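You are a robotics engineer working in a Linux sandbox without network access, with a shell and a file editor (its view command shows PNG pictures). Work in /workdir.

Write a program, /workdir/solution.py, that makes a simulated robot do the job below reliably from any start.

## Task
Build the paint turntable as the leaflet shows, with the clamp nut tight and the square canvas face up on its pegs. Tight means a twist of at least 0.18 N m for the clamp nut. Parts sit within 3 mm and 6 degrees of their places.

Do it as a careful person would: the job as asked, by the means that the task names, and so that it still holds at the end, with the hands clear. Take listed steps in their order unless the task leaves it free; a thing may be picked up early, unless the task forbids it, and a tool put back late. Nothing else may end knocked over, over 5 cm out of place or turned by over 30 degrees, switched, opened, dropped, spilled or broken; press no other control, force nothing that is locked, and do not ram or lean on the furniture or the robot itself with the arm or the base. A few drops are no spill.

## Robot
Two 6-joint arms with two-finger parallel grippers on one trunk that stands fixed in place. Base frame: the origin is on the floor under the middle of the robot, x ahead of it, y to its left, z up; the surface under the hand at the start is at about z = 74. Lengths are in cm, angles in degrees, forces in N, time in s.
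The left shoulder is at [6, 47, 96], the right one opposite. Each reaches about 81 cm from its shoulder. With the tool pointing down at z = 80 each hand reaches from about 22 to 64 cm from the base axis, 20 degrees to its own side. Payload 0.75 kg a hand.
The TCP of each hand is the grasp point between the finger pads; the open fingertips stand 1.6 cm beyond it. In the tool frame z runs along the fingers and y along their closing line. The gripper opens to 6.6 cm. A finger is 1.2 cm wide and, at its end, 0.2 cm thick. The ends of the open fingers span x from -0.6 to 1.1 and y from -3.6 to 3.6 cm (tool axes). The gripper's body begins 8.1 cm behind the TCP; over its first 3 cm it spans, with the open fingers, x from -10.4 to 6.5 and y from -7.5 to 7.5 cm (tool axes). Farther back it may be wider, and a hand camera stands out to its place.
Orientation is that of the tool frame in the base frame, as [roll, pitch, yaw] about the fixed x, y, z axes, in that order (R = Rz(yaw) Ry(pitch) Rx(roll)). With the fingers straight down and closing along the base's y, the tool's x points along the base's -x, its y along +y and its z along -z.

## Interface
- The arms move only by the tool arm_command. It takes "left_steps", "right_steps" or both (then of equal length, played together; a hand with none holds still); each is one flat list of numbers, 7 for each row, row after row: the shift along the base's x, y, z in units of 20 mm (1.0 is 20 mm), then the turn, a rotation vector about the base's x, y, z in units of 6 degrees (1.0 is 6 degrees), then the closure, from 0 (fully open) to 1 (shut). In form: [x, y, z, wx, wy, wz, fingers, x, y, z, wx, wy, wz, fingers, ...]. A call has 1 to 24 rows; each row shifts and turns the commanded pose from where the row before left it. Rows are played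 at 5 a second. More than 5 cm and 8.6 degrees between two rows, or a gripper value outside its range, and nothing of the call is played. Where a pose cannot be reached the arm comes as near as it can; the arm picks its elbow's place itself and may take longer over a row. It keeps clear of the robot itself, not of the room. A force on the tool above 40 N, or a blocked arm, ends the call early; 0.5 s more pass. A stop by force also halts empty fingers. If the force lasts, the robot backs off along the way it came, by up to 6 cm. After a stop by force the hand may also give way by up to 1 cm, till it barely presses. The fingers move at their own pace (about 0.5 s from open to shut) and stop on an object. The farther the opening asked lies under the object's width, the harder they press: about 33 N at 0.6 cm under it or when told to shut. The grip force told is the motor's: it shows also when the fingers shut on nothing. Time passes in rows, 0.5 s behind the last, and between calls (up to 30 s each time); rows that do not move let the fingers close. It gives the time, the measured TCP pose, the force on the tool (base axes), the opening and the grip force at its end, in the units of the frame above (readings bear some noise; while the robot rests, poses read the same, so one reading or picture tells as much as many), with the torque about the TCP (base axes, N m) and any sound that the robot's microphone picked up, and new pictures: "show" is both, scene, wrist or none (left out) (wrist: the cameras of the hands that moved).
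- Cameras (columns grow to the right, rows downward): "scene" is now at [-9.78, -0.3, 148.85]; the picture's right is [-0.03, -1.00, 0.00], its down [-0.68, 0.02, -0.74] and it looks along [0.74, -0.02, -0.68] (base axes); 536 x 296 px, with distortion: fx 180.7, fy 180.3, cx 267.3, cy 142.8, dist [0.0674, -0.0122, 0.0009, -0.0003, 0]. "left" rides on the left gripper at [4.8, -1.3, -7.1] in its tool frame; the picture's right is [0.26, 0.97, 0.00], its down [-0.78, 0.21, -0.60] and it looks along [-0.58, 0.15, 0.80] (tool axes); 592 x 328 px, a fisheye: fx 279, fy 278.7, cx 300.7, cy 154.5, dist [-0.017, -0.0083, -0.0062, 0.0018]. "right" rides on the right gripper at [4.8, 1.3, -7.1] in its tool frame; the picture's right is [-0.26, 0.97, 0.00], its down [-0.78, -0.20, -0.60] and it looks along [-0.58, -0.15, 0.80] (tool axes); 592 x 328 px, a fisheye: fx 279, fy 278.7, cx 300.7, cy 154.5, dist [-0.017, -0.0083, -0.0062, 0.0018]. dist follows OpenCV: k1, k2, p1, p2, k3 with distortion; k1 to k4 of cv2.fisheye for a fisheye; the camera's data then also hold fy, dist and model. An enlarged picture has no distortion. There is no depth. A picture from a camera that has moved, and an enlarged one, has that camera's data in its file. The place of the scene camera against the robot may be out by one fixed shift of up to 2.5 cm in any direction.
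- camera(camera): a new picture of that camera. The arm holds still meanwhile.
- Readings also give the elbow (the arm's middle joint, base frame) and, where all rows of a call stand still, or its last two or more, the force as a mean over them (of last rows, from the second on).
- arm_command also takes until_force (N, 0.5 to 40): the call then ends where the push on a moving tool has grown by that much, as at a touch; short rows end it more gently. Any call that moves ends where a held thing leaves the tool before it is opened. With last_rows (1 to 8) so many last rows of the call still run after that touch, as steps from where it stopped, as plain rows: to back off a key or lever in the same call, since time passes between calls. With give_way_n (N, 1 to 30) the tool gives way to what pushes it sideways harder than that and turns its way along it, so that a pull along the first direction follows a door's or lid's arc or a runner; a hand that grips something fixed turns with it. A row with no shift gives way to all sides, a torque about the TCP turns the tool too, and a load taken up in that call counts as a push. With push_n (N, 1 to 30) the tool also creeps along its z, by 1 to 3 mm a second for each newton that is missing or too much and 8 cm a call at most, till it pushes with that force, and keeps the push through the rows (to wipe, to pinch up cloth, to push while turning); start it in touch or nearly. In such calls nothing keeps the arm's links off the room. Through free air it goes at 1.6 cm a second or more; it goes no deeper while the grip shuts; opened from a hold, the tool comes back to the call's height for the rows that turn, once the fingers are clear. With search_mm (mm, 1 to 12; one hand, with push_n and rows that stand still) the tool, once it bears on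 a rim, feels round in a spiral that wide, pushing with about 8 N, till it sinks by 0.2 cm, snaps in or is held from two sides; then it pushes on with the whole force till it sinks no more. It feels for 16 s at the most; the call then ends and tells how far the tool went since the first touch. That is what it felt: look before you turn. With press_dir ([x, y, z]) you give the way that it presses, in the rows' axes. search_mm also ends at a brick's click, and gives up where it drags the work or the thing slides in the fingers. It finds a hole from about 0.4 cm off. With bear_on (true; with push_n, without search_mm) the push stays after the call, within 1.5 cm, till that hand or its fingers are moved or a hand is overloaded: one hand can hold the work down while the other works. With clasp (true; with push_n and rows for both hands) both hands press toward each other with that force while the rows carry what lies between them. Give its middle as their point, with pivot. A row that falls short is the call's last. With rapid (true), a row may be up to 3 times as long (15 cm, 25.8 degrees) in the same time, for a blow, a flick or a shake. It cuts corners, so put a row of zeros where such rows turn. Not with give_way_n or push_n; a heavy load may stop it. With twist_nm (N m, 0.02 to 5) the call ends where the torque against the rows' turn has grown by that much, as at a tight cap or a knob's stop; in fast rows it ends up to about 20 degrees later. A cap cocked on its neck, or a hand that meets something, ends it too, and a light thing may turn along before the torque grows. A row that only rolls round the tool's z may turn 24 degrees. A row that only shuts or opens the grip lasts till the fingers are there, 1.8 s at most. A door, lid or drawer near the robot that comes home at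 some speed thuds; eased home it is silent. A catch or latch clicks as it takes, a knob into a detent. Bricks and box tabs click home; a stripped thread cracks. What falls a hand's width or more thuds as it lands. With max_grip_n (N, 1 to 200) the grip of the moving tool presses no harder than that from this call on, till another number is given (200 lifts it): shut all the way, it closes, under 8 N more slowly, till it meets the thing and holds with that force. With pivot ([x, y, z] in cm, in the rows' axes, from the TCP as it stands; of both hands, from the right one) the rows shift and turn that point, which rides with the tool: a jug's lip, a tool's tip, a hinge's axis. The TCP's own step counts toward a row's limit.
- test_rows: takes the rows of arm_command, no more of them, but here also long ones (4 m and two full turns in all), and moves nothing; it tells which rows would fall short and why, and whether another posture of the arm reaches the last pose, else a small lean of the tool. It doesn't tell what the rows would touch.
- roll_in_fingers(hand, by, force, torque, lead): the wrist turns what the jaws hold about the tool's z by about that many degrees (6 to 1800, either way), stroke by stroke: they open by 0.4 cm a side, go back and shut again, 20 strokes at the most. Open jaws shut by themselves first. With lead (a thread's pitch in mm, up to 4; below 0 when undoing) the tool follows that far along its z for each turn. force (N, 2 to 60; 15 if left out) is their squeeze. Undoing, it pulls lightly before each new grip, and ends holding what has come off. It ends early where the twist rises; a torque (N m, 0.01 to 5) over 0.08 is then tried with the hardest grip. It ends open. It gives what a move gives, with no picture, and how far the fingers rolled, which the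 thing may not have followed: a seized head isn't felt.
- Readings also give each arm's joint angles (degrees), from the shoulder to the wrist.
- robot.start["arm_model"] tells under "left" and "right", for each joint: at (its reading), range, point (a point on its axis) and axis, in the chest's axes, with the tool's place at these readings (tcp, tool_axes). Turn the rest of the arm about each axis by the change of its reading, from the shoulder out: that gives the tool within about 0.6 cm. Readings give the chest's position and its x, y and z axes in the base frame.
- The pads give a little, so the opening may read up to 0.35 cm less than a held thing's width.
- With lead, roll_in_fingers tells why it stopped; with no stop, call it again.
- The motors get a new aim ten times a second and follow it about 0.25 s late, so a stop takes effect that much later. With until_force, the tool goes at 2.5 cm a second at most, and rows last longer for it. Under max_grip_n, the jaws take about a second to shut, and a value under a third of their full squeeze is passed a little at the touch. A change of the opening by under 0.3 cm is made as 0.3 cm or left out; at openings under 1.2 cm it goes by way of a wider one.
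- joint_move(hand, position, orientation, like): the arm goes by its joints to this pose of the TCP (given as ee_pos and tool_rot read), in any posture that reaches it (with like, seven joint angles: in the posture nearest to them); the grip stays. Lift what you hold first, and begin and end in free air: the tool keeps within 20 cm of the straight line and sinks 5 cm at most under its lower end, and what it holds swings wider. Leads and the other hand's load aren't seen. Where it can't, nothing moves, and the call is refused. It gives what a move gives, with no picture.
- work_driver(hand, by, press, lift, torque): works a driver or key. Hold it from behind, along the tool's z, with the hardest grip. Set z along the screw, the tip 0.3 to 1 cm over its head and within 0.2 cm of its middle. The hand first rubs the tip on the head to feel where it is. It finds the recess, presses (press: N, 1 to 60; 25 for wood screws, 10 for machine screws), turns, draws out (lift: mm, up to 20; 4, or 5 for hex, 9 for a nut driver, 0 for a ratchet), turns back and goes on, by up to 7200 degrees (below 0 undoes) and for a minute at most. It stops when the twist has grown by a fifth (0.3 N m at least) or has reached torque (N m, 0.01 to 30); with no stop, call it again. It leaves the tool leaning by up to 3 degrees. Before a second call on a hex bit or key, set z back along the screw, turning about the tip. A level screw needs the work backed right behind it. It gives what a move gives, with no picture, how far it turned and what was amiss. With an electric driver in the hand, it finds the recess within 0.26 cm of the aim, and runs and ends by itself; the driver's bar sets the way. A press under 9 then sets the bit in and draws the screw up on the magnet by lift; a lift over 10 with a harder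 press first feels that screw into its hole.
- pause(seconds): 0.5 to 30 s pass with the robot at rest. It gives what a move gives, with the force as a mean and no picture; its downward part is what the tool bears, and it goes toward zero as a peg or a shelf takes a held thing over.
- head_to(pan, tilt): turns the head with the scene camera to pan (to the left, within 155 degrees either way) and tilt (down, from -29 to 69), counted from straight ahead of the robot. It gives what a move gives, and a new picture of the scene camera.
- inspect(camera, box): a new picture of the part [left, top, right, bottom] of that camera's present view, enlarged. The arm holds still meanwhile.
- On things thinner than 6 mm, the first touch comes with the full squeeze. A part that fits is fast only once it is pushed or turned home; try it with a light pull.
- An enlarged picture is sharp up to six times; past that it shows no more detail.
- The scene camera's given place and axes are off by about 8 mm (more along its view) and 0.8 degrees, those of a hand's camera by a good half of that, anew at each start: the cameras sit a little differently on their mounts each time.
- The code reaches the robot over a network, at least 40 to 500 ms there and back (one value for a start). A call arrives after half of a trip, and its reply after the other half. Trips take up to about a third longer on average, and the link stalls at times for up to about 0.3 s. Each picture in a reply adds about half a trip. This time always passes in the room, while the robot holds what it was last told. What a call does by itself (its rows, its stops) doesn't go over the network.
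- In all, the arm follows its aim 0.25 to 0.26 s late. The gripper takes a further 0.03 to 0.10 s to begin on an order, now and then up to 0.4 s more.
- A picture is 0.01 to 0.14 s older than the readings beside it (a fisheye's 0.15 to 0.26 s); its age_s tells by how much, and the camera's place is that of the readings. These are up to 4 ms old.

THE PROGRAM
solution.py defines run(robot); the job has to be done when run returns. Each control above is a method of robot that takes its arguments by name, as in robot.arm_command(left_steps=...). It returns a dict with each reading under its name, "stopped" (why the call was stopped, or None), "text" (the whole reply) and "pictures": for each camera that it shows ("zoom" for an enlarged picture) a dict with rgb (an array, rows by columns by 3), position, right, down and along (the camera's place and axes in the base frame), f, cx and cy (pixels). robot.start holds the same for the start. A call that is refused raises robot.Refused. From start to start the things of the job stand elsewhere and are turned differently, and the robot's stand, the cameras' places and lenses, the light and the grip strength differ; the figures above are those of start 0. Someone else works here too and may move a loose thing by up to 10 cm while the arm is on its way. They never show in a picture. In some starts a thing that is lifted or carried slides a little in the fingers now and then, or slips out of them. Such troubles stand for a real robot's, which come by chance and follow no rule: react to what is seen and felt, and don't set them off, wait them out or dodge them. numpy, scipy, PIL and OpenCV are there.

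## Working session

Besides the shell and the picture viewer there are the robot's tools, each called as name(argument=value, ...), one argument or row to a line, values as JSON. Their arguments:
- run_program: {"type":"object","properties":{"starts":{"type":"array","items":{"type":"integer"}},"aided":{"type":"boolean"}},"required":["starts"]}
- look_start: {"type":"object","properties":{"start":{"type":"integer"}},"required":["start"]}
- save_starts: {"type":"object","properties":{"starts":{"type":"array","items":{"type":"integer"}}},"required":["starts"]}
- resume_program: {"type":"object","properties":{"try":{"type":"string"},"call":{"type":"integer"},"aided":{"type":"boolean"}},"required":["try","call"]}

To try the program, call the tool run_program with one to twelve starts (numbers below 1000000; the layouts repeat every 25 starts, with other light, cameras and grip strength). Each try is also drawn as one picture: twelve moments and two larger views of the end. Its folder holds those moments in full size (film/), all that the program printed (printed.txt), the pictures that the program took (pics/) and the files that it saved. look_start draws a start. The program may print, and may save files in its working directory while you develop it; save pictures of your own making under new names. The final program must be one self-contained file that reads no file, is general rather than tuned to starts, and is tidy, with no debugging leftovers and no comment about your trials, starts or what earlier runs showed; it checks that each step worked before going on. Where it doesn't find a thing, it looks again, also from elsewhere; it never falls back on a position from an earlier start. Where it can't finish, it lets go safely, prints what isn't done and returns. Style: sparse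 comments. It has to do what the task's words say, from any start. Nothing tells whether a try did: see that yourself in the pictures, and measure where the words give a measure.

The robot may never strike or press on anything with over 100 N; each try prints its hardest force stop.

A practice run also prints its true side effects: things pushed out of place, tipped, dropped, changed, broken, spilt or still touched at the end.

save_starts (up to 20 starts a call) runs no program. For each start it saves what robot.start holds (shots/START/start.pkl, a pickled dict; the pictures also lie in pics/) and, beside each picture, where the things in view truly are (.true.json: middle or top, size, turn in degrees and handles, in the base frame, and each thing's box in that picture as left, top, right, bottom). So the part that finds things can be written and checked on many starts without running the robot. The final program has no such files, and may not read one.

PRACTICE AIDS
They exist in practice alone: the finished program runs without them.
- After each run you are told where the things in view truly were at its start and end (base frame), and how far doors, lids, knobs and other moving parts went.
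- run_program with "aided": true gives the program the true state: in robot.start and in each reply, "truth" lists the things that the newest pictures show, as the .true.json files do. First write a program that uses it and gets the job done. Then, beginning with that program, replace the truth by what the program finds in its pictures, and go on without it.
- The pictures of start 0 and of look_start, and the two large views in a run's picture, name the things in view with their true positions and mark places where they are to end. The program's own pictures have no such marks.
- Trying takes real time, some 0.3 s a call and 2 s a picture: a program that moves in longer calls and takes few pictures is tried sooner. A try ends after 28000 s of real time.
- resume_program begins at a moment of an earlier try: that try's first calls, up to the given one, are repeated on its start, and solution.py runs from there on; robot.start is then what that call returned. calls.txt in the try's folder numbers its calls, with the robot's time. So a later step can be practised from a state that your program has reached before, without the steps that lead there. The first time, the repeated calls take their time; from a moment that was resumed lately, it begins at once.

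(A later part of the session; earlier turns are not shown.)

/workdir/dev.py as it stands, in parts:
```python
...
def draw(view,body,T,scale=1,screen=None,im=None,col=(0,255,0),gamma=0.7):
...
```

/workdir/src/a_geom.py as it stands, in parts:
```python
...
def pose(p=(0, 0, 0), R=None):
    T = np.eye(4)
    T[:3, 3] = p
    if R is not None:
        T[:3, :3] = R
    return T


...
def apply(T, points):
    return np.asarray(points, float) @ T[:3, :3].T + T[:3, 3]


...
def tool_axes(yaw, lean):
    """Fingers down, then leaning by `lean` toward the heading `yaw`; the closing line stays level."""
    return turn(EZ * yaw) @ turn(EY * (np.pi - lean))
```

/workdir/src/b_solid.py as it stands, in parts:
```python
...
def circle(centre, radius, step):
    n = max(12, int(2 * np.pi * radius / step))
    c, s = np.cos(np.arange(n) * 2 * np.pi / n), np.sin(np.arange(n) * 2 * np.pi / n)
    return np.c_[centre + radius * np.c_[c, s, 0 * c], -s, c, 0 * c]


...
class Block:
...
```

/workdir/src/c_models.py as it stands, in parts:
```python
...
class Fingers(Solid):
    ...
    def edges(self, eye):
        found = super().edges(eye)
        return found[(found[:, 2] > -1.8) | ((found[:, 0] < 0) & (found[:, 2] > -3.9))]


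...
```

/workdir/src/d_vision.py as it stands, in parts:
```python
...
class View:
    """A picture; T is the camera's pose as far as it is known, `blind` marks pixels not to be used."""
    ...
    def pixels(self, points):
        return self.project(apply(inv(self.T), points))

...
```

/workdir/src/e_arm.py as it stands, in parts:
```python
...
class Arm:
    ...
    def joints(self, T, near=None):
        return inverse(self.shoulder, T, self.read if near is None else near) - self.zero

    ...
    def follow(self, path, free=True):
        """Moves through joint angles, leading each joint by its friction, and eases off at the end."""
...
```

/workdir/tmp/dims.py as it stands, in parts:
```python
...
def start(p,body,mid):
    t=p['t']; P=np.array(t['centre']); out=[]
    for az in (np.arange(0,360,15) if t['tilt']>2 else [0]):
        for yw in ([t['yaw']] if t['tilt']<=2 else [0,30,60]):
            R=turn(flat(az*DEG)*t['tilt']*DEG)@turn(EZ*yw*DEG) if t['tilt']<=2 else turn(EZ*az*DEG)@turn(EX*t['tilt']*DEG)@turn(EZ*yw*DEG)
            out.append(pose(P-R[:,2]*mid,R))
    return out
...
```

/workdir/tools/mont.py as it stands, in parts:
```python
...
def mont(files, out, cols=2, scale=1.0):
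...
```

```bash
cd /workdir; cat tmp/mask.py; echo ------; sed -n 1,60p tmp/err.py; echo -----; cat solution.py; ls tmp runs
```

```text
import sys; sys.path.insert(0,'/workdir')
from dev import *
D=pickle.load(open('runs/008_start0/data.pkl','rb'))
def mount(D,h):
    V=[]
    for p in D['pics']:
        if p['tag']=='finger' and p['h']==h and 'dist' not in p['pic'] and p['g']<0.9:
            v=View(p['pic']); v.T=inv(readpose(p['r'],h))@v.T; v.body=Fingers(p['r'][h+'_finger_gap']); V.append(v)
    c=search(V[0],V[0].body,[np.eye(4)],lattice(0.12,1,.8,1),3,6)
    return max((Fit(V,None,T,[.4]*3+[.008]*3,(8,4),prior=np.eye(4)) for T in c),key=lambda f:f.score).T
if __name__=='__main__':
  ims=[]
  for h in ('left','right'):
    M=mount(D,h)
    for p in D['pics']:
        if p['tag']=='finger' and p['h']==h and 'dist' in p['pic']:
            v=View(p['pic']); v.T=inv(M)@inv(readpose(p['r'],h))@v.T; im=draw(v,None,None,1)
            for s in (-1,1):
                for c in finger_corners(p['r'][h+'_finger_gap'],s):
                    for u in v.pixels(Hull(c).edges(v.T[:3,3],0.05)[:,:3]): cv2.circle(im,tuple(int(k) for k in u),0,(0,255,0),-1)
            ims.append(im)
  print(len(ims)); mont(ims[:9],'tmp/m.png',3,1)
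------
import sys; sys.path.insert(0,'/workdir'); sys.path.insert(0,'/workdir/tmp')
from dev import *
from mask import mount
import kin
def blind(v,Tc,gap):
    old=v.T; v.T=Tc
    for s in (-1,1):
        for c in finger_corners(gap,s):
            pts=np.vstack([segment(a,b,0.3)[:,:3] for a,b in itertools.combinations(c,2)])
            P=apply(inv(Tc),pts); P=P[P[:,2]>0.3]
            cv2.fillConvexPoly(v.blind,cv2.convexHull(np.rint(v.project(P)).astype(np.int32)),1)
    v.blind=cv2.dilate(v.blind,np.ones((5,5),np.uint8)); v.T=old
def findbase(v,B):
    eye=v.T[:3,3]; rng=np.random.default_rng(0)
    poses=[pose(eye)@pose(R=turn(w))@pose(-eye)@B for w in lattice(3*DEG,6.1*DEG,6.1*DEG,6.1*DEG)[::2]]
    c=search(v,BASE,poses,lattice(0.5,1.6,1.6,1.1),4,5)
    F=max((Fit([v],BASE,T,[2,2,2,.1,.1,.1],(12,6)) for T in c),key=lambda f:f.score)
    return Fit([v],BASE,F.T,[2,2,2,.1,.1,.1],(4,))
if __name__=='__main__':
  out=[]
  for s in [int(a) for a in sys.argv[1:]]:
    D=pickle.load(open(f'runs/008_start{s}/data.pkl','rb')); B=pose(np.r_[D['base'][:2],BOARD])
    for h in ('left','right'):
        M=mount(D,h); print(s,h,offset(M,np.eye(4))*[1,1,1,57.3,57.3,57.3])
        for p in D['pics']:
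            if p['tag']=='base' and p['h']==h:
                v=View(p['pic']); Tr=readpose(p['r'],h); Tc=inv(M)@inv(Tr)@v.T
                v.T=Tr@Tc; blind(v,Tc,p['r'][h+'_finger_gap'])
                F=findbase(v,B); Tt=B@inv(F.T)@Tr; E=offset(Tt,Tr); R=Tr[:3,:3]
                print('  ',round(F.score,2),Tr[:3,3],kin.qread(p['r'],h)/DEG,'world',E*[1,1,1,57.3,57.3,57.3],'tool',R.T@E[:3],R.T@E[3:]/DEG)
                out.append(dict(s=s,h=h,Tr=Tr,Tt=Tt,q=kin.qread(p['r'],h),score=F.score,r=p['r']))
    pickle.dump([o for o in out if o['s']==s],open(f'tmp/err{s}.pkl','wb'))
-----
import sys,time; sys.path.insert(0,'/workdir')
from dev import *
def run(robot):
    t0=time.time()
    L,R=Arm(robot,'left'),Arm(robot,'right'); rng=np.random.default_rng(0)
    L.go(pose([25,45,110],tool_axes(0,0)))
    a=R
    for p,yaw,lean in (([45.8,-4,90],45,10),([52,-4,88],45,25),([38,-20,95],0,0)):
        T=pose(p,tool_axes(yaw*DEG,lean*DEG))
        a.go(T); print('go',offset(a.T,T)*[1,1,1,57,57,57])
        for k in range(4):
            a.inch(T); print('  ',k,offset(a.T,T)*[1,1,1,57,57,57])
        print('  fr',a.friction.state[:12]/DEG,a.friction.state[12:])
        for d in ([0,0,-.3],[0,0,-.3],[0,0,-.3],[.1,0,0],[0,.1,0],[-.2,0,0],[0,0,2]):
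            T=shifted(T,d); o=[]
            for k in range(3):
                a.inch(T); o.append(offset(a.T,T)[:3])
            print(d,*o,offset(a.T,T)[3:]/DEG)
        a.rest(10); print('rest',offset(a.T,T)[:3])
    print(time.time()-t0)
runs:
002_start0
003_start0
005_start7
006_start3
007_start0
008_start0
008_start1
008_start3
008_start4
009_start3
009_start7
010_start0
011_start0
012_start0
013_start0
014_start0
015_start0
016_start0

tmp:
b4.py
basefit.py
basefit2.py
basefit3.py
bobs.pkl
bobs2.pkl
bobs3.pkl
creep.py
dims.py
e1.txt
e2.txt
err.py
err0.pkl
err1.pkl
err2.py
err3.pkl
err4.pkl
fing.py
fing2.py
fing3.py
fing4.py
fobs.pkl
fr.py
fr2.py
gripper.pkl
m.png
m2.png
mask.py
sid.py
sid2.py
sid3.py
stiff.py
zf.py
zf2.py
```

View /workdir/start0/pics/000_scene.png

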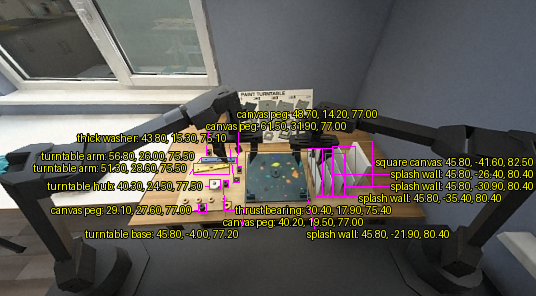

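```bash
cd /workdir; cat > tmp/g.py <<'E'
import sys; sys.path.insert(0,'/workdir')
from dev import *
D=pickle.load(open('tmp/gripper.pkl','rb'))
ims=[]
for p,T in D:
    v=View(p); im=draw(v,None,None,1,gamma=0.45)
    print(im.shape, T[:3,3], T[:3,2],T[:3,0])
    for z in (0,-4,-8.1,-11.1,-15,-20):
        u=v.pixels(apply(T,[0,0,z])); cv2.circle(im,tuple(int(k) for k in u),3,(0,255,0),-1)
    B=Block((-10.4,-7.5,-11.1),(6.5,7.5,-8.1))
    for u in v.pixels(apply(T,B.edges(None,0.3)[:,:3])): cv2.circle(im,tuple(int(k) for k in u),0,(0,0,255),-1)
    ims.append(im)
mont(ims,'tmp/m.png',3,1)
E
python3 tmp/g.py; ls runs/00[2357]*/pics | head -60
```

```text
(294, 536, 3) [ 35.38  -3.95 105.83] [-0.01 -0.02 -1.  ] [-1.    0.    0.01]
(294, 536, 3) [ 35.08  -4.71 108.09] [-0.01  0.01 -1.  ] [-0.01 -1.   -0.01]
(294, 536, 3) [ 34.88  -4.7  107.15] [ 0.01  0.01 -1.  ] [-0.71 -0.7  -0.02]
(294, 536, 3) [ 38.6    3.41 118.44] [-0.29  0.95  0.08] [ 0.26  0.16 -0.95]
(294, 536, 3) [ 35.55 -27.98 111.66] [ 0.59 -0.64 -0.49] [-0.74 -0.19 -0.65]
runs/002_start0/pics:
000_left.json
000_left.png
000_right.json
000_right.png
000_scene.json
000_scene.png
001_zoom.json
001_zoom.png
002_zoom.json
002_zoom.png
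003_zoom.json
003_zoom.png
004_zoom.json
004_zoom.png
005_zoom.json
005_zoom.png
006_zoom.json
006_zoom.png
007_zoom.json
007_zoom.png
008_zoom.json
008_zoom.png
009_zoom.json
009_zoom.png
010_zoom.json
010_zoom.png

runs/003_start0/pics:
000_left.json
000_left.png
000_right.json
000_right.png
000_scene.json
000_scene.png
009_scene.json
009_scene.png
010_zoom.json
010_zoom.png
013_left.json
013_left.png
014_zoom.json
014_zoom.png
015_zoom.json
015_zoom.png

runs/005_start7/pics:
000_left.json
000_left.png
000_right.json
000_right.png
000_scene.json
000_scene.png
007_right.json
007_right.png
008_zoom.json
008_zoom.png
014_right.json
014_right.png
015_zoom.json
```

View /workdir/tmp/m.png

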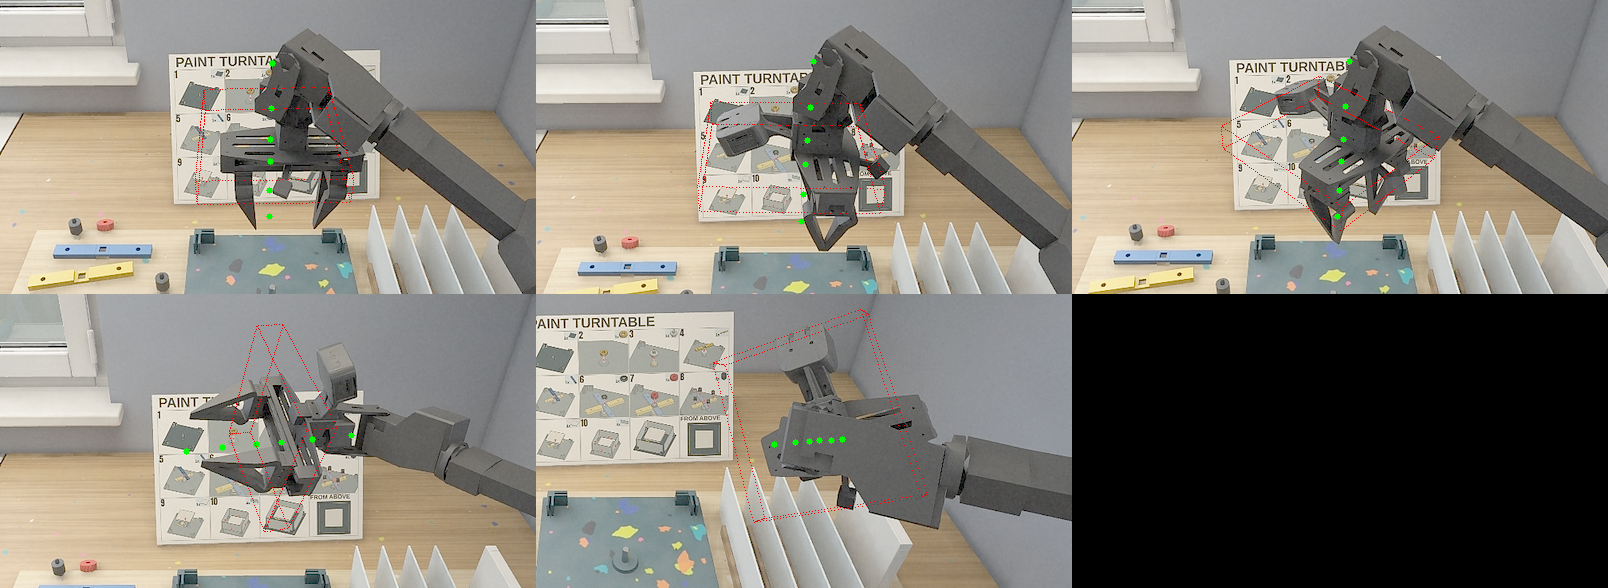

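```bash
cd /workdir; cat > tmp/g.py <<'E'
import sys; sys.path.insert(0,'/workdir')
from dev import *
ims=[]
for s in (3,7):
    D=pickle.load(open(f'runs/009_start{s}/data.pkl','rb'))
    P=D['pics'] if isinstance(D,dict) else D
    for p in P:
        print(s,p['tag'],p['h'],p['pic']['rgb'].shape, end=' | ')
        if p['pic']['rgb'].shape[0]==592: ims.append(draw(View(p['pic']),None,None,0.5,gamma=0.8))
print(len(ims)); mont(ims[:30],'tmp/m.png',6,1)
E
python3 tmp/g.py; cat tmp/dims.py | head -60
```

```text
3 post right (592, 592, 3) | 3 post right (592, 592, 3) | 3 post right (592, 592, 3) | 3 post right (592, 592, 3) | 3 spindle right (592, 592, 3) | 3 spindle right (592, 592, 3) | 3 canvas right (592, 592, 3) | 3 canvas right (592, 592, 3) | 3 canvas right (592, 592, 3) | 3 canvas right (592, 592, 3) | 3 rack right (592, 592, 3) | 3 rack right (592, 592, 3) | 3 rack right (592, 592, 3) | 3 thrust bearing left (592, 592, 3) | 3 thrust bearing left (592, 592, 3) | 3 turntable hub left (592, 592, 3) | 3 turntable hub left (592, 592, 3) | 3 turntable arm left (592, 592, 3) | 3 turntable arm left (592, 592, 3) | 3 turntable arm mid left (592, 592, 3) | 3 turntable arm left (592, 592, 3) | 3 turntable arm left (592, 592, 3) | 3 turntable arm mid left (592, 592, 3) | 3 thick washer left (592, 592, 3) | 3 thick washer left (592, 592, 3) | 3 canvas peg left (592, 592, 3) | 3 canvas peg left (592, 592, 3) | 3 canvas peg left (592, 592, 3) | 3 canvas peg left (592, 592, 3) | 3 clamp nut left (592, 592, 3) | 3 clamp nut left (592, 592, 3) | 3 rings left (592, 592, 3) | 7 post right (592, 592, 3) | 7 post right (592, 592, 3) | 7 post right (592, 592, 3) | 7 post right (592, 592, 3) | 7 spindle right (592, 592, 3) | 7 spindle right (592, 592, 3) | 7 canvas right (592, 592, 3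) | 7 canvas right (592, 592, 3) | 7 canvas right (592, 592, 3) | 7 canvas right (592, 592, 3) | 7 rack right (592, 592, 3) | 7 rack right (592, 592, 3) | 7 rack right (592, 592, 3) | 7 thrust bearing left (592, 592, 3) | 7 thrust bearing left (592, 592, 3) | 7 turntable hub left (592, 592, 3) | 7 turntable hub left (592, 592, 3) | 7 turntable arm left (592, 592, 3) | 7 turntable arm left (592, 592, 3) | 7 turntable arm mid left (592, 592, 3) | 7 turntable arm left (592, 592, 3) | 7 turntable arm left (592, 592, 3) | 7 turntable arm mid left (592, 592, 3) | 7 thick washer left (592, 592, 3) | 7 canvas peg left (592, 592, 3) | 7 canvas peg left (592, 592, 3) | 7 canvas peg left (592, 592, 3) | 7 canvas peg left (592, 592, 3) | 7 clamp nut left (592, 592, 3) | 7 clamp nut left (592, 592, 3) | 7 rings left (592, 592, 3) | 63
import sys; sys.path.insert(0,'/workdir')
from dev import *
PP=sum([pickle.load(open(f'runs/009_start{s}/data.pkl','rb'))['pics'] for s in (3,7)],[])
st=0.07
def ring(x): return Solid([Round(0,x[0],x[1])],[circle(EZ*x[0],x[2],st)],st)
def hub(x): return Solid([Round(0,x[0],x[1]),Round(x[0],x[2],x[3]),Block((-x[4],-x[4],x[2]),(x[4],x[4],x[5])),Round(x[5],x[7],x[6])],[],st)
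def peg(x): return Solid([Round(0,x[0],x[1]),Round(x[0],x[2],x[3]),Round(x[2],x[4],x[5]),Round(x[4],x[7],x[5],x[6])],[],st)
def arm(x,blue):
    L,W,H,n,h,a,hx,hr,Wm=x
    z=(H-h,H) if blue else (0,h)
    return Solid([Block((-L,-W,0),(-n,W,H)),Block((n,-W,0),(L,W,H)),Block((-n,-Wm,z[0]),(n,Wm,z[1]))],[loop([(a,a,z[1]),(a,-a,z[1]),(-a,-a,z[1]),(-a,a,z[1])],st),circle([hx,0,H],hr,st),circle([-hx,0,H],hr,st)],st)
def start(p,body,mid):
    t=p['t']; P=np.array(t['centre']); out=[]
    for az in (np.arange(0,360,15) if t['tilt']>2 else [0]):
        for yw in ([t['yaw']] if t['tilt']<=2 else [0,30,60]):
            R=turn(flat(az*DEG)*t['tilt']*DEG)@turn(EZ*yw*DEG) if t['tilt']<=2 else turn(EZ*az*DEG)@turn(EX*t['tilt']*DEG)@turn(EZ*yw*DEG)
            out.append(pose(P-R[:,2]*mid,R))
    return out
sig=[1.5,1.5,1.5,.12,.12,.12]; ims=[]
for name,make,x,sx,mid in (('thrust bearing',ring,[1,1.6,.75],[.1,.001,.2],.5),('thick washer',ring,[.5,1.4,.48],[.1,.001,.2],.25),('clamp nut',ring,[1.3,1.57,.42],[.001,.1,.2],.65),
    ('turntable hub',hub,[1.7,1.6,2.2,2.4,.6,3.4,.4,5.3],[.3,.3,.3,.001,.2,.3,.1,.1],2.65),('canvas peg',peg,[1.05,.4,3.2,1.15,3.7,.4,.15,4.3],[.3,.1,.3,.05,.3,.1,.1,.001],2.15),
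    ('turntable arm',arm,[8.8,1.2,1.2,1.25,.6,.65,6.4,.45,1.15],[.001,.1,.1,.2,.2,.2,.5,.2,.1],.6)):
    if len(sys.argv)>1 and sys.argv[1] not in name: continue
    obs=[]; k=0
    for p in PP:
        if not p['tag'].startswith(name): continue
        ex=[(k//3)%2==1] if make is arm else []; k+=1
        v=View(p['pic']); b=make(x,*ex)
        sl=max(3,int(v.f[0]/16*0.12))
        c=search(v,b,start(p,b,mid),lattice(0.25,3,3,0.75 if p['t']['tilt']<3 else 0),sl,8)
        F=max((Fit([v],b,T,sig,(2*sl+6,10,4)) for T in c),key=lambda f:f.score)
        if F.score>0.4: obs.append([[v],F.T]+ex)
    print(name,len(obs),k); x=tune(make,x,obs,sig,6,(10,4),sx)
    ims+=[draw(o[0][0],make(x,*o[2:]),o[1]) for o in (obs[1],obs[-1])]
mont(ims,'tmp/m.png',4,0.7)
```

View /workdir/tmp/m.png

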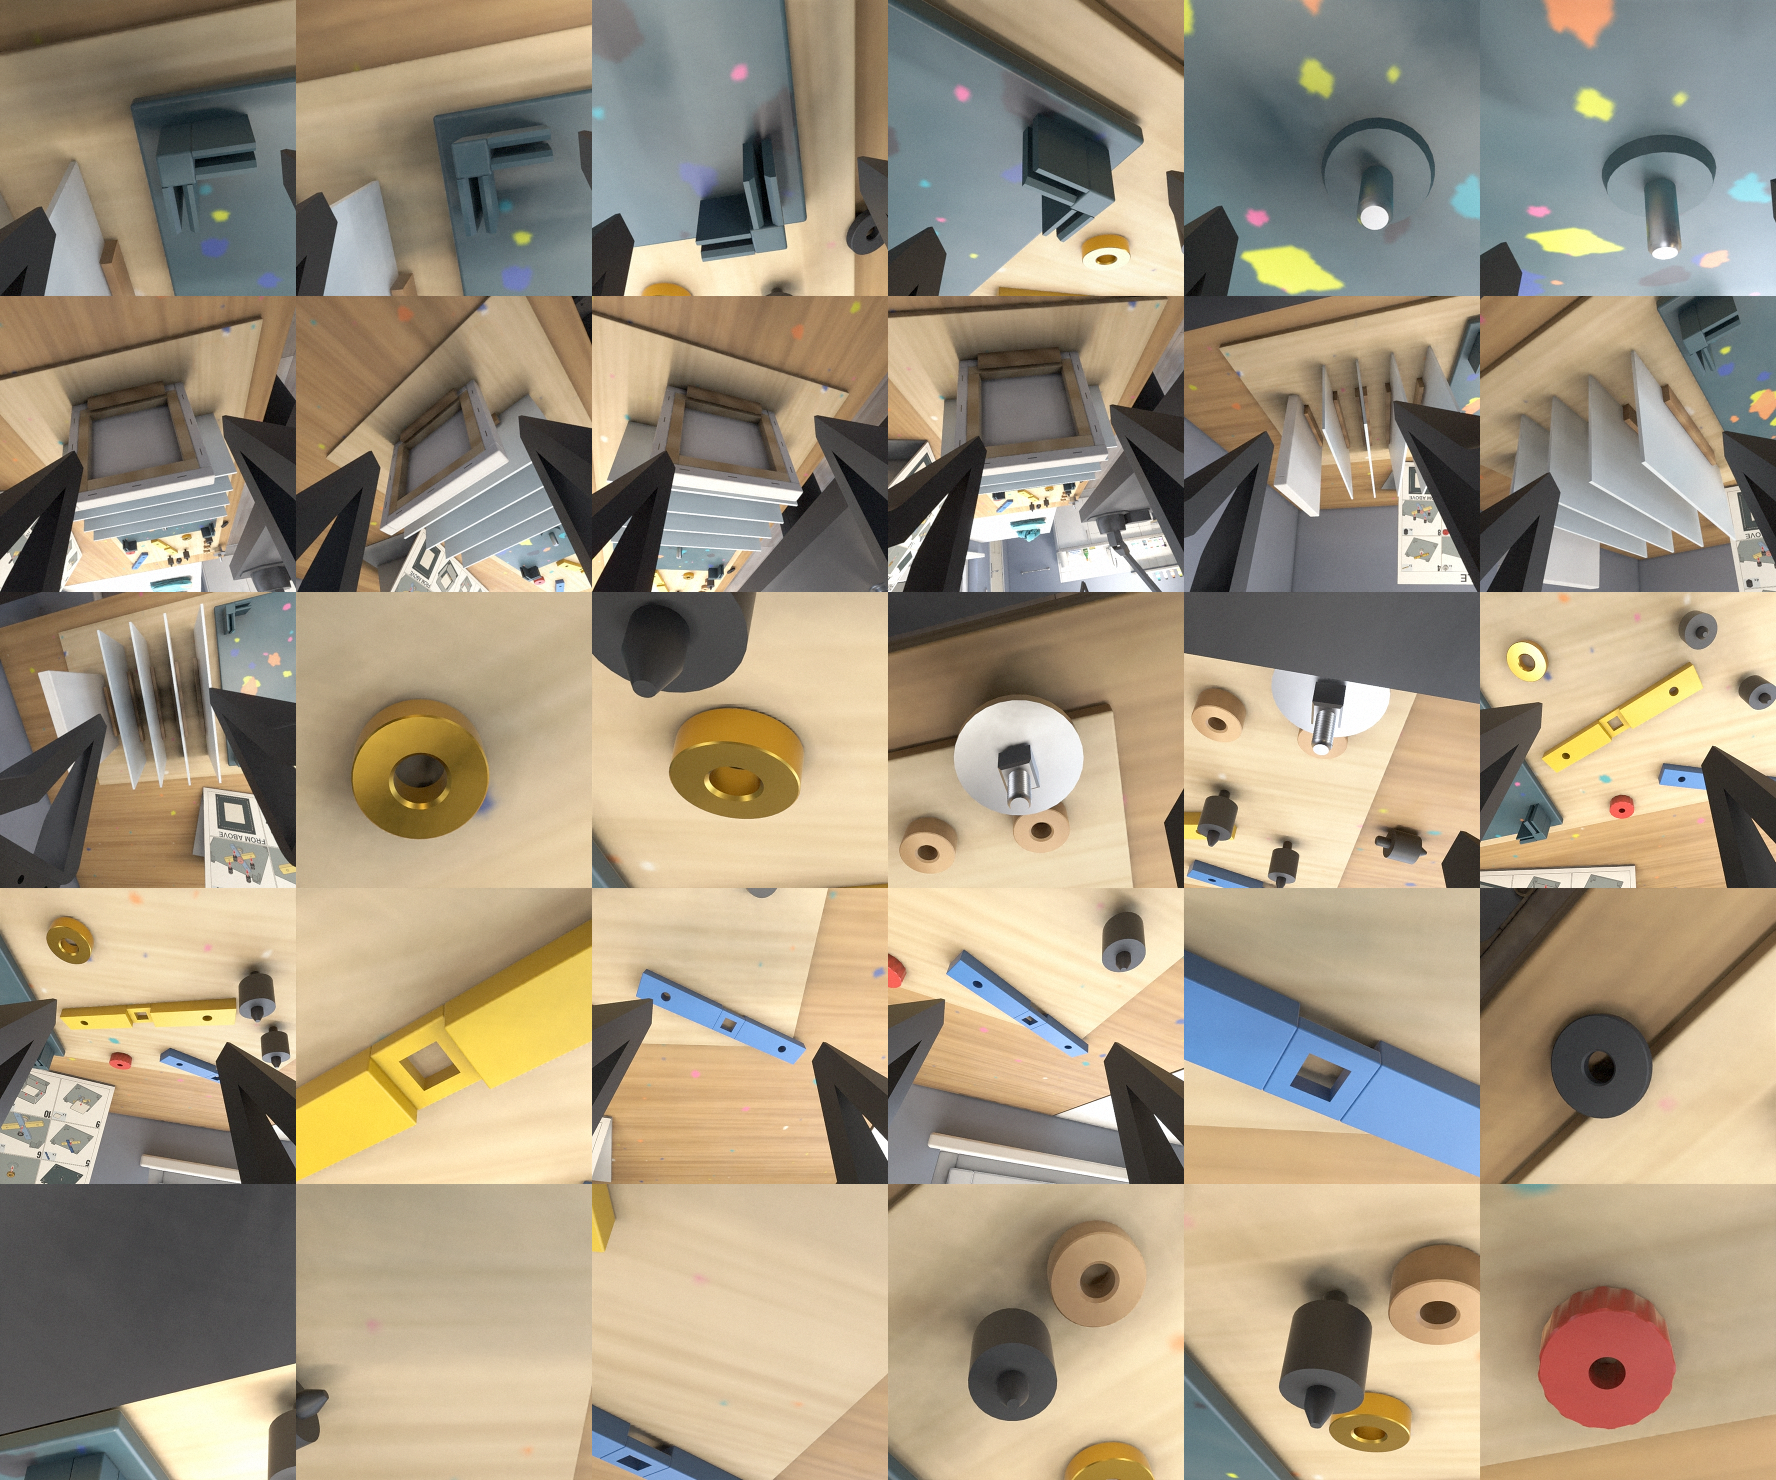

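```bash
cd /workdir; cat > tmp/survey_run.py <<'E'
import sys,time; sys.path.insert(0,'/workdir')
from dev import *
def run(robot):
    t0=time.time()
    L,R=Arm(robot,'left'),Arm(robot,'right')
    for a in (L,R):
        q=a.joints(pose([22,a.side*66,112],tool_axes(a.side*50*DEG,0)))
        up=a.joints(pose([*a.T[:2,3],max(a.T[2,3],110)],a.T[:3,:3]))
        a.follow(list(np.linspace(a.read,up,4)[1:])+list(np.linspace(up,q,14)[1:]))
    r=robot.head_to(pan=0,tilt=42); P=[r['pictures']['scene']]; v=View(P[0]); truth=r['truth']
    b=[t for t in truth if 'base' in t['name']][0]['centre']
    def zoom(pts):
        uv=v.pixels(np.array(pts,float)); lo,hi=uv.min(0),uv.max(0)
        t=time.time(); P.append(robot.inspect(camera='scene',box=[int(x) for x in (*lo,*hi)])['pictures']['zoom']); print(P[-1]['rgb'].shape,P[-1]['f'],time.time()-t)
    zoom([(x,y,75) for x in (20,80) for y in (-60,50)])
    zoom([(b[0]+x,b[1]+y,z) for x in (-21,21) for y in (12,52) for z in (74,78)])
    zoom([(b[0]+x,b[1]+y,z) for x in (-17,17) for y in (-17,17) for z in (74,80)])
    zoom([(b[0]+x,b[1]+y,z) for x in (-14,14) for y in (-44,-15) for z in (74,91)])
    pickle.dump(dict(pics=P,truth=truth),open('survey.pkl','wb'))
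    print(time.time()-t0)
E
cp tmp/survey_run.py solution.py; python3 -c "
import json;print(json.load(open('shots/3/pics/000_scene.true.json'))['things'][:5])"; cat runs/016_start0/printed.txt | tail -3
```

```text
[{'name': 'thrust bearing', 'centre': [35.3, 16.0, 75.4], 'size': [3.2, 3.2, 1.0], 'yaw': -90.0, 'tilt': 0, 'foot_top_z': [74.9, 75.9], 'box': [245, 157, 253, 165]}, {'name': 'turntable hub', 'centre': [23.9, 36.0, 77.5], 'size': [4.8, 4.8, 5.3], 'yaw': -177.0, 'tilt': 0, 'foot_top_z': [74.9, 80.2], 'box': [182, 170, 196, 183]}, {'name': 'turntable arm', 'centre': [43.0, 21.5, 75.5], 'size': [17.6, 2.4, 1.2], 'yaw': 108.0, 'tilt': 0, 'foot_top_z': [74.9, 76.1], 'box': [219, 138, 262, 149]}, {'name': 'turntable arm', 'centre': [54.5, 32.8, 75.5], 'size': [17.6, 2.4, 1.2], 'yaw': -115.0, 'tilt': 0, 'foot_top_z': [74.9, 76.1], 'box': [207, 112, 239, 131]}, {'name': 'thick washer', 'centre': [23.0, 12.8, 74.8], 'size': [2.8, 2.8, 0.5], 'yaw': -106.0, 'tilt': 25, 'foot_top_z': [73.8, 75.8], 'box': [247, 187, 254, 194]}]
[0, 0, 2] [0.05 0.07 0.07] [-0.06 -0.02  0.02] [0.02 0.04 0.03] [-0.86 -0.52 -0.09]
rest [-0.01  0.03  0.04]
75.28006529808044
```

run_program(
  starts=[0],
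  aided=true,
)

```text
start 0: the program crashed; ended at 12 s after 3 calls; force stops 0; side effects: none; picture: runs/017_start0/film.png
truly, at the start (base frame, cm): thrust bearing middle [30.4, 17.9, 75.4], turned 171.0 degrees; turntable hub middle [40.3, 24.5, 77.5], turned -90.0 degrees; turntable arm middle [51.3, 28.6, 75.5], turned -80.0 degrees; turntable arm middle [56.8, 26.0, 75.5], turned -90.0 degrees; thick washer middle [43.8, 15.3, 75.1], turned 20.0 degrees; canvas peg middle [40.2, 19.5, 77.0], turned -88.0 degrees; canvas peg middle [61.5, 31.9, 77.0], turned -167.0 degrees; canvas peg middle [48.7, 14.2, 77.0], turned -155.0 degrees; canvas peg middle [29.1, 27.6, 77.0], turned 117.0 degrees; square canvas middle [45.8, -41.6, 82.5], turned -90.0 degrees; splash wall middle [45.8, -21.9, 80.4], turned 0.0 degrees; splash wall middle [45.8, -26.4, 80.4], turned 0.0 degrees; splash wall middle [45.8, -30.9, 80.4], turned 0.0 degrees; splash wall middle [45.8, -35.4, 80.4], turned 0.0 degrees; clamp nut middle [63.6, 27.0, 75.2], turned 63.0 degrees; turntable base middle [45.8, -4.0, 77.2], turned -90.0 degrees
truly, at the end (base frame, cm): thrust bearing middle [30.4, 17.9, 75.4], turned 171.0 degrees; turntable hub middle [40.3, 24.5, 77.5], turned -90.0 degrees; turntable arm middle [51.3, 28.6, 75.5], turned -80.0 degrees; turntable arm middle [56.8, 26.0, 75.5], turned -90.0 degrees; thick washer middle [43.8, 15.3, 75.1], turned 20.0 degrees; canvas peg middle [40.2, 19.5, 77.0], turned -88.0 degrees; canvas peg middle [61.5, 31.9, 77.0], turned -167.0 degrees; canvas peg middle [48.7, 14.2, 77.0], turned -155.0 degrees; canvas peg middle [29.1, 27.6, 77.0], turned 117.0 degrees; square canvas middle [45.8, -41.6, 82.5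], turned -90.0 degrees; splash wall middle [45.8, -21.9, 80.4], turned 0.0 degrees; splash wall middle [45.8, -26.4, 80.4], turned 0.0 degrees; splash wall middle [45.8, -30.9, 80.4], turned 0.0 degrees; splash wall middle [45.8, -35.4, 80.4], turned 0.0 degrees; clamp nut middle [63.6, 27.0, 75.2], turned 63.0 degrees
Traceback (most recent call last):
  File "solution.py", line 9, in run
    a.follow(list(np.linspace(a.read,up,4)[1:])+list(np.linspace(up,q,14)[1:]))
    ~~~~~~~~^^^^^^^^^^^^^^^^^^^^^^^^^^^^^^^^^^^^^^^^^^^^^^^^^^^^^^^^^^^^^^^^^^^
  File "/workdir/src/e_arm.py", line 134, in follow
    self.play(aims + aims[-1:] * 2 + [self.led(path[-1], 0)])
    ~~~~~~~~~^^^^^^^^^^^^^^^^^^^^^^^^^^^^^^^^^^^^^^^^^^^^^^^^
  File "/workdir/src/e_arm.py", line 125, in play
    raise Trouble(f"the {self.name} arm was stopped: {self.reply['stopped']}")
dev.Trouble: the right arm was stopped: stopped in row 22 (right hand): the arm was blocked (hand on something outside); the commanded pose is now the measured one
```

View /workdir/runs/017_start0/film.png

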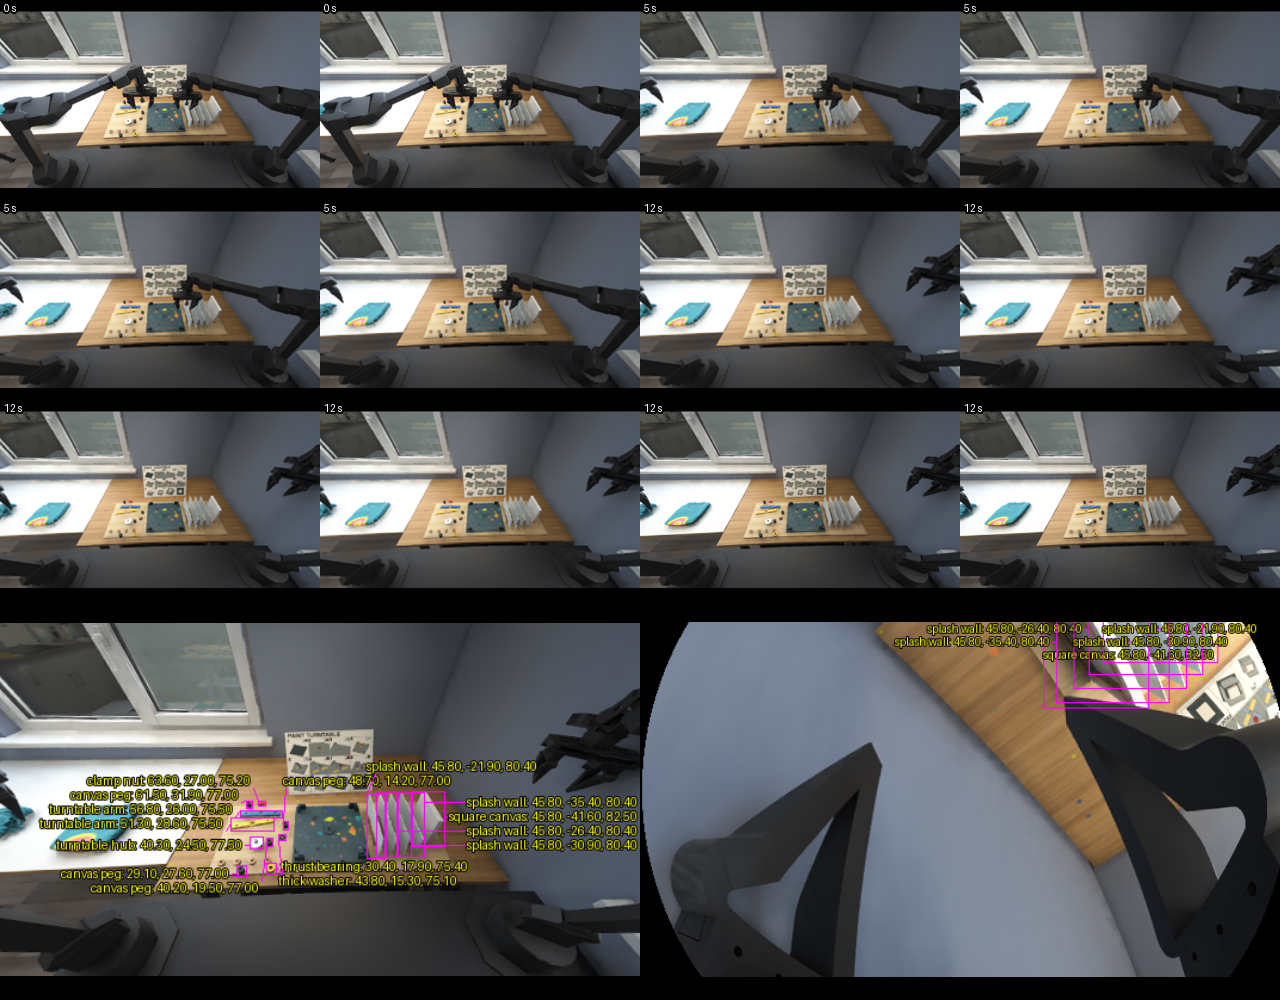

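```bash
cd /workdir; cat runs/017_start0/calls.txt | cut -c1-300; python3 - <<'E'
import sys; sys.path.insert(0,'/workdir')
from dev import *
mont([f'shots/{s}/pics/000_scene.png' for s in range(20)],'tmp/m.png',4,0.85)
for s in range(20):
    st=pickle.load(open(f'shots/{s}/start.pkl','rb')); print(s,st['left_ee_pos'],st['right_ee_pos'],st['chest position'][2],st['head pan, tilt'])
E
```

```text
1 5.5 s arm_command
2 7.0 s arm_command
3 12.1 s arm_command
0 [27.43, 8.93, 108.09] [32.31, -14.15, 100.77] 95.99 [-1.6, 42.6]
1 [33.64, 10.65, 102.62] [30.89, -17.16, 108.36] 96.0 [-7.4, 51.1]
2 [27.95, 7.25, 108.54] [32.65, -13.29, 101.61] 96.01 [-11.3, 39.4]
3 [33.4, 11.25, 99.27] [26.61, -11.05, 106.27] 96.01 [8.6, 52.2]
4 [33.06, 12.34, 101.8] [32.12, -14.71, 101.19] 96.0 [-2.6, 56.2]
5 [32.49, 13.91, 102.45] [38.61, -15.55, 96.19] 96.0 [-1.1, 49.9]
6 [32.28, 14.29, 106.03] [26.06, -12.43, 108.14] 96.0 [3.1, 56.3]
7 [32.08, 14.89, 106.27] [32.33, -14.01, 104.33] 96.01 [-4.3, 46.7]
8 [27.83, 7.75, 108.24] [42.79, -25.7, 99.17] 96.0 [-13.6, 57.5]
9 [32.27, 14.38, 106.43] [27.19, -9.58, 106.68] 96.0 [-12.0, 41.6]
10 [28.45, 4.64, 104.76] [37.29, -28.56, 108.16] 96.01 [-19.5, 57.4]
11 [31.65, 72.54, 99.54] [32.86, -12.91, 101.67] 96.01 [-9.0, 55.0]
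12 [37.88, 17.45, 98.84] [31.09, -16.76, 108.34] 96.0 [-3.6, 53.4]
13 [26.48, 11.64, 108.35] [27.15, -9.76, 106.21] 96.01 [7.3, 44.3]
14 [38.49, 15.98, 96.15] [38.34, -16.3, 98.55] 95.99 [-6.7, 49.9]
15 [36.62, 19.99, 100.74] [32.08, -14.81, 105.71] 96.01 [-8.0, 51.0]
16 [26.44, 11.68, 106.91] [33.22, -11.95, 104.13] 95.99 [12.3, 60.3]
17 [32.47, 13.83, 103.64] [32.66, -13.41, 104.88] 95.99 [5.0, 51.7]
18 [38.2, 16.58, 98.18] [32.18, -14.43, 105.91] 96.0 [-2.8, 62.3]
19 [27.4, 8.95, 107.06] [32.57, -13.51, 99.62] 96.01 [6.5, 51.2]
```

View /workdir/tmp/m.png

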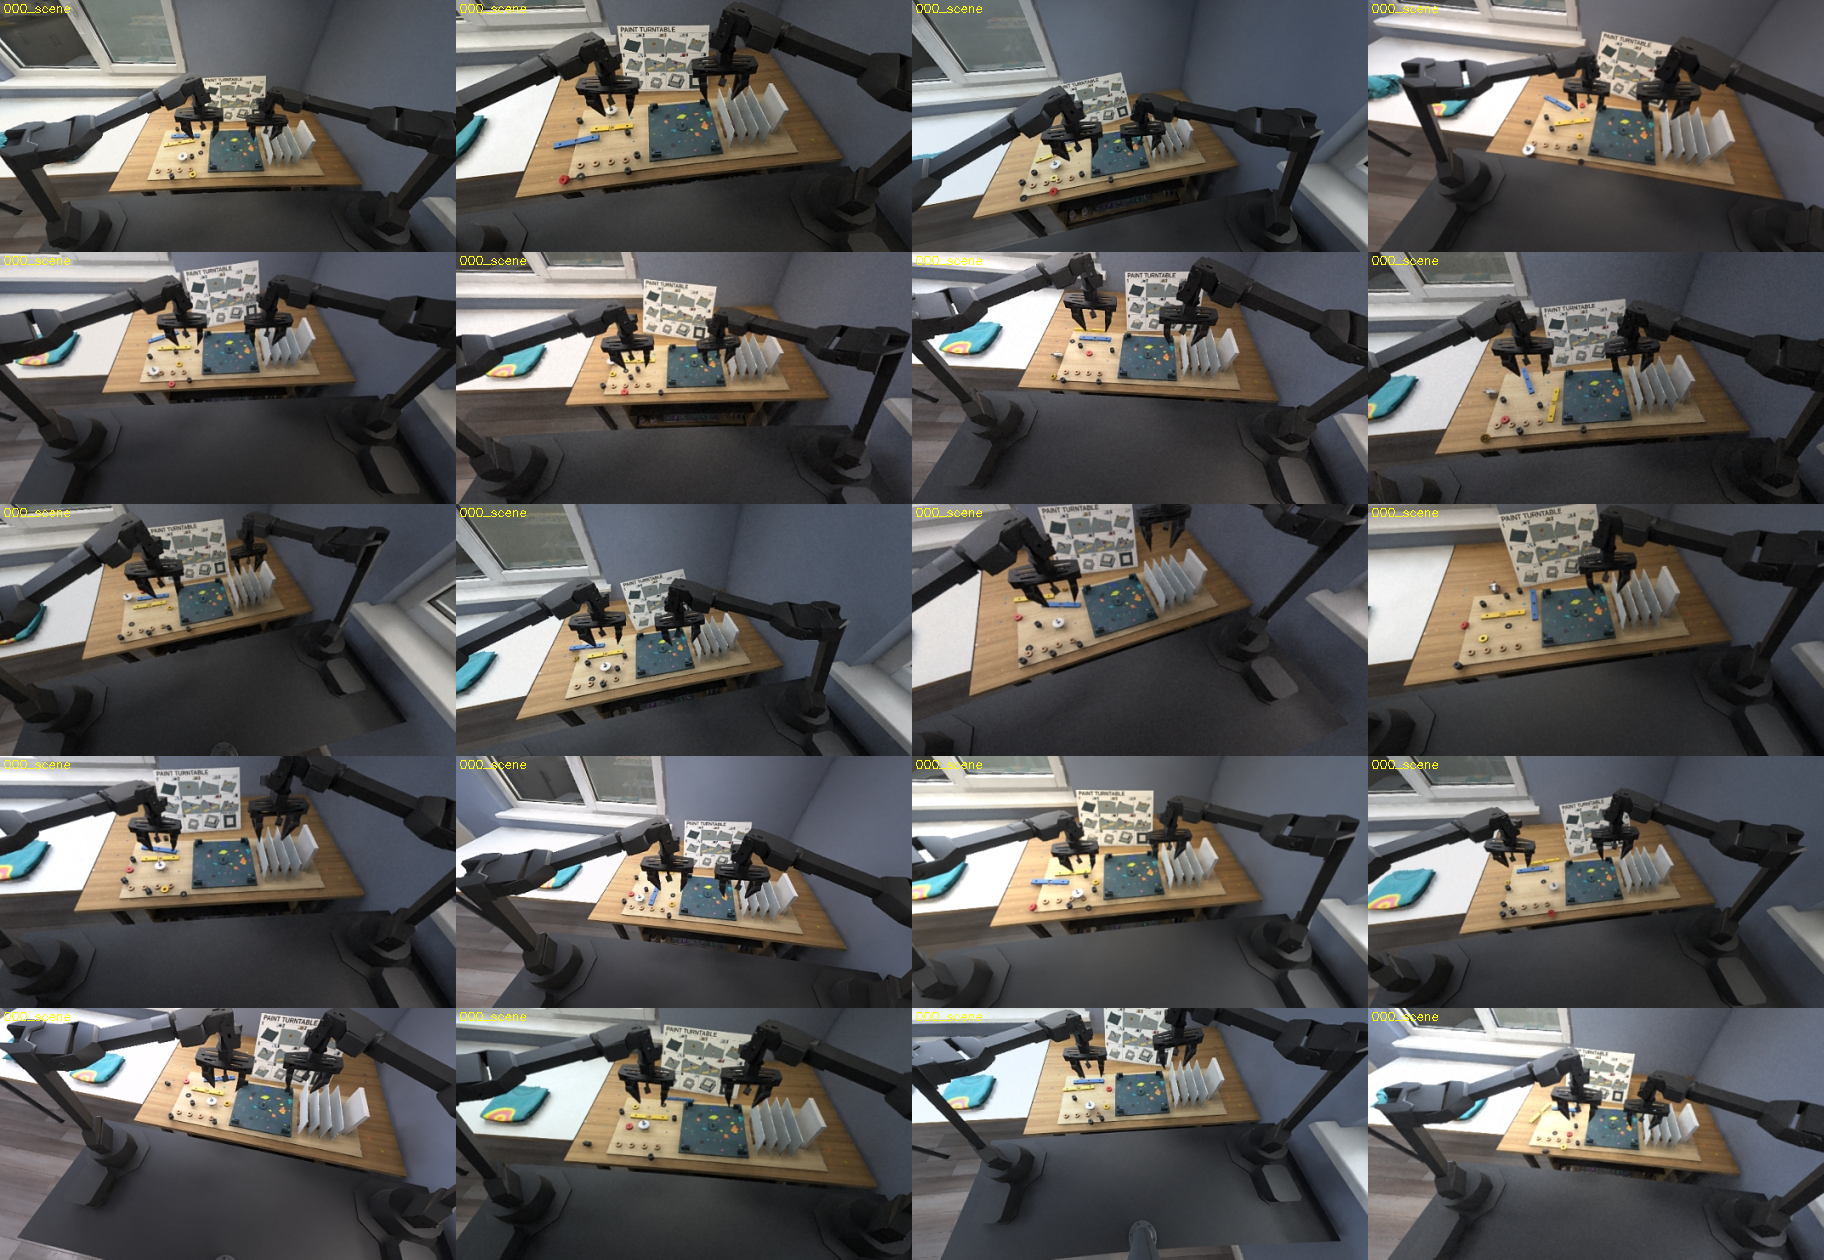

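```bash
cd /workdir; sed -i 's/pose(\[22,a.side\*66,112\],tool_axes(a.side\*50\*DEG,0))/pose([26,a.side*47,114],tool_axes(0,0))/' tmp/survey_run.py; cp tmp/survey_run.py solution.py
```

```text
(no output)
```

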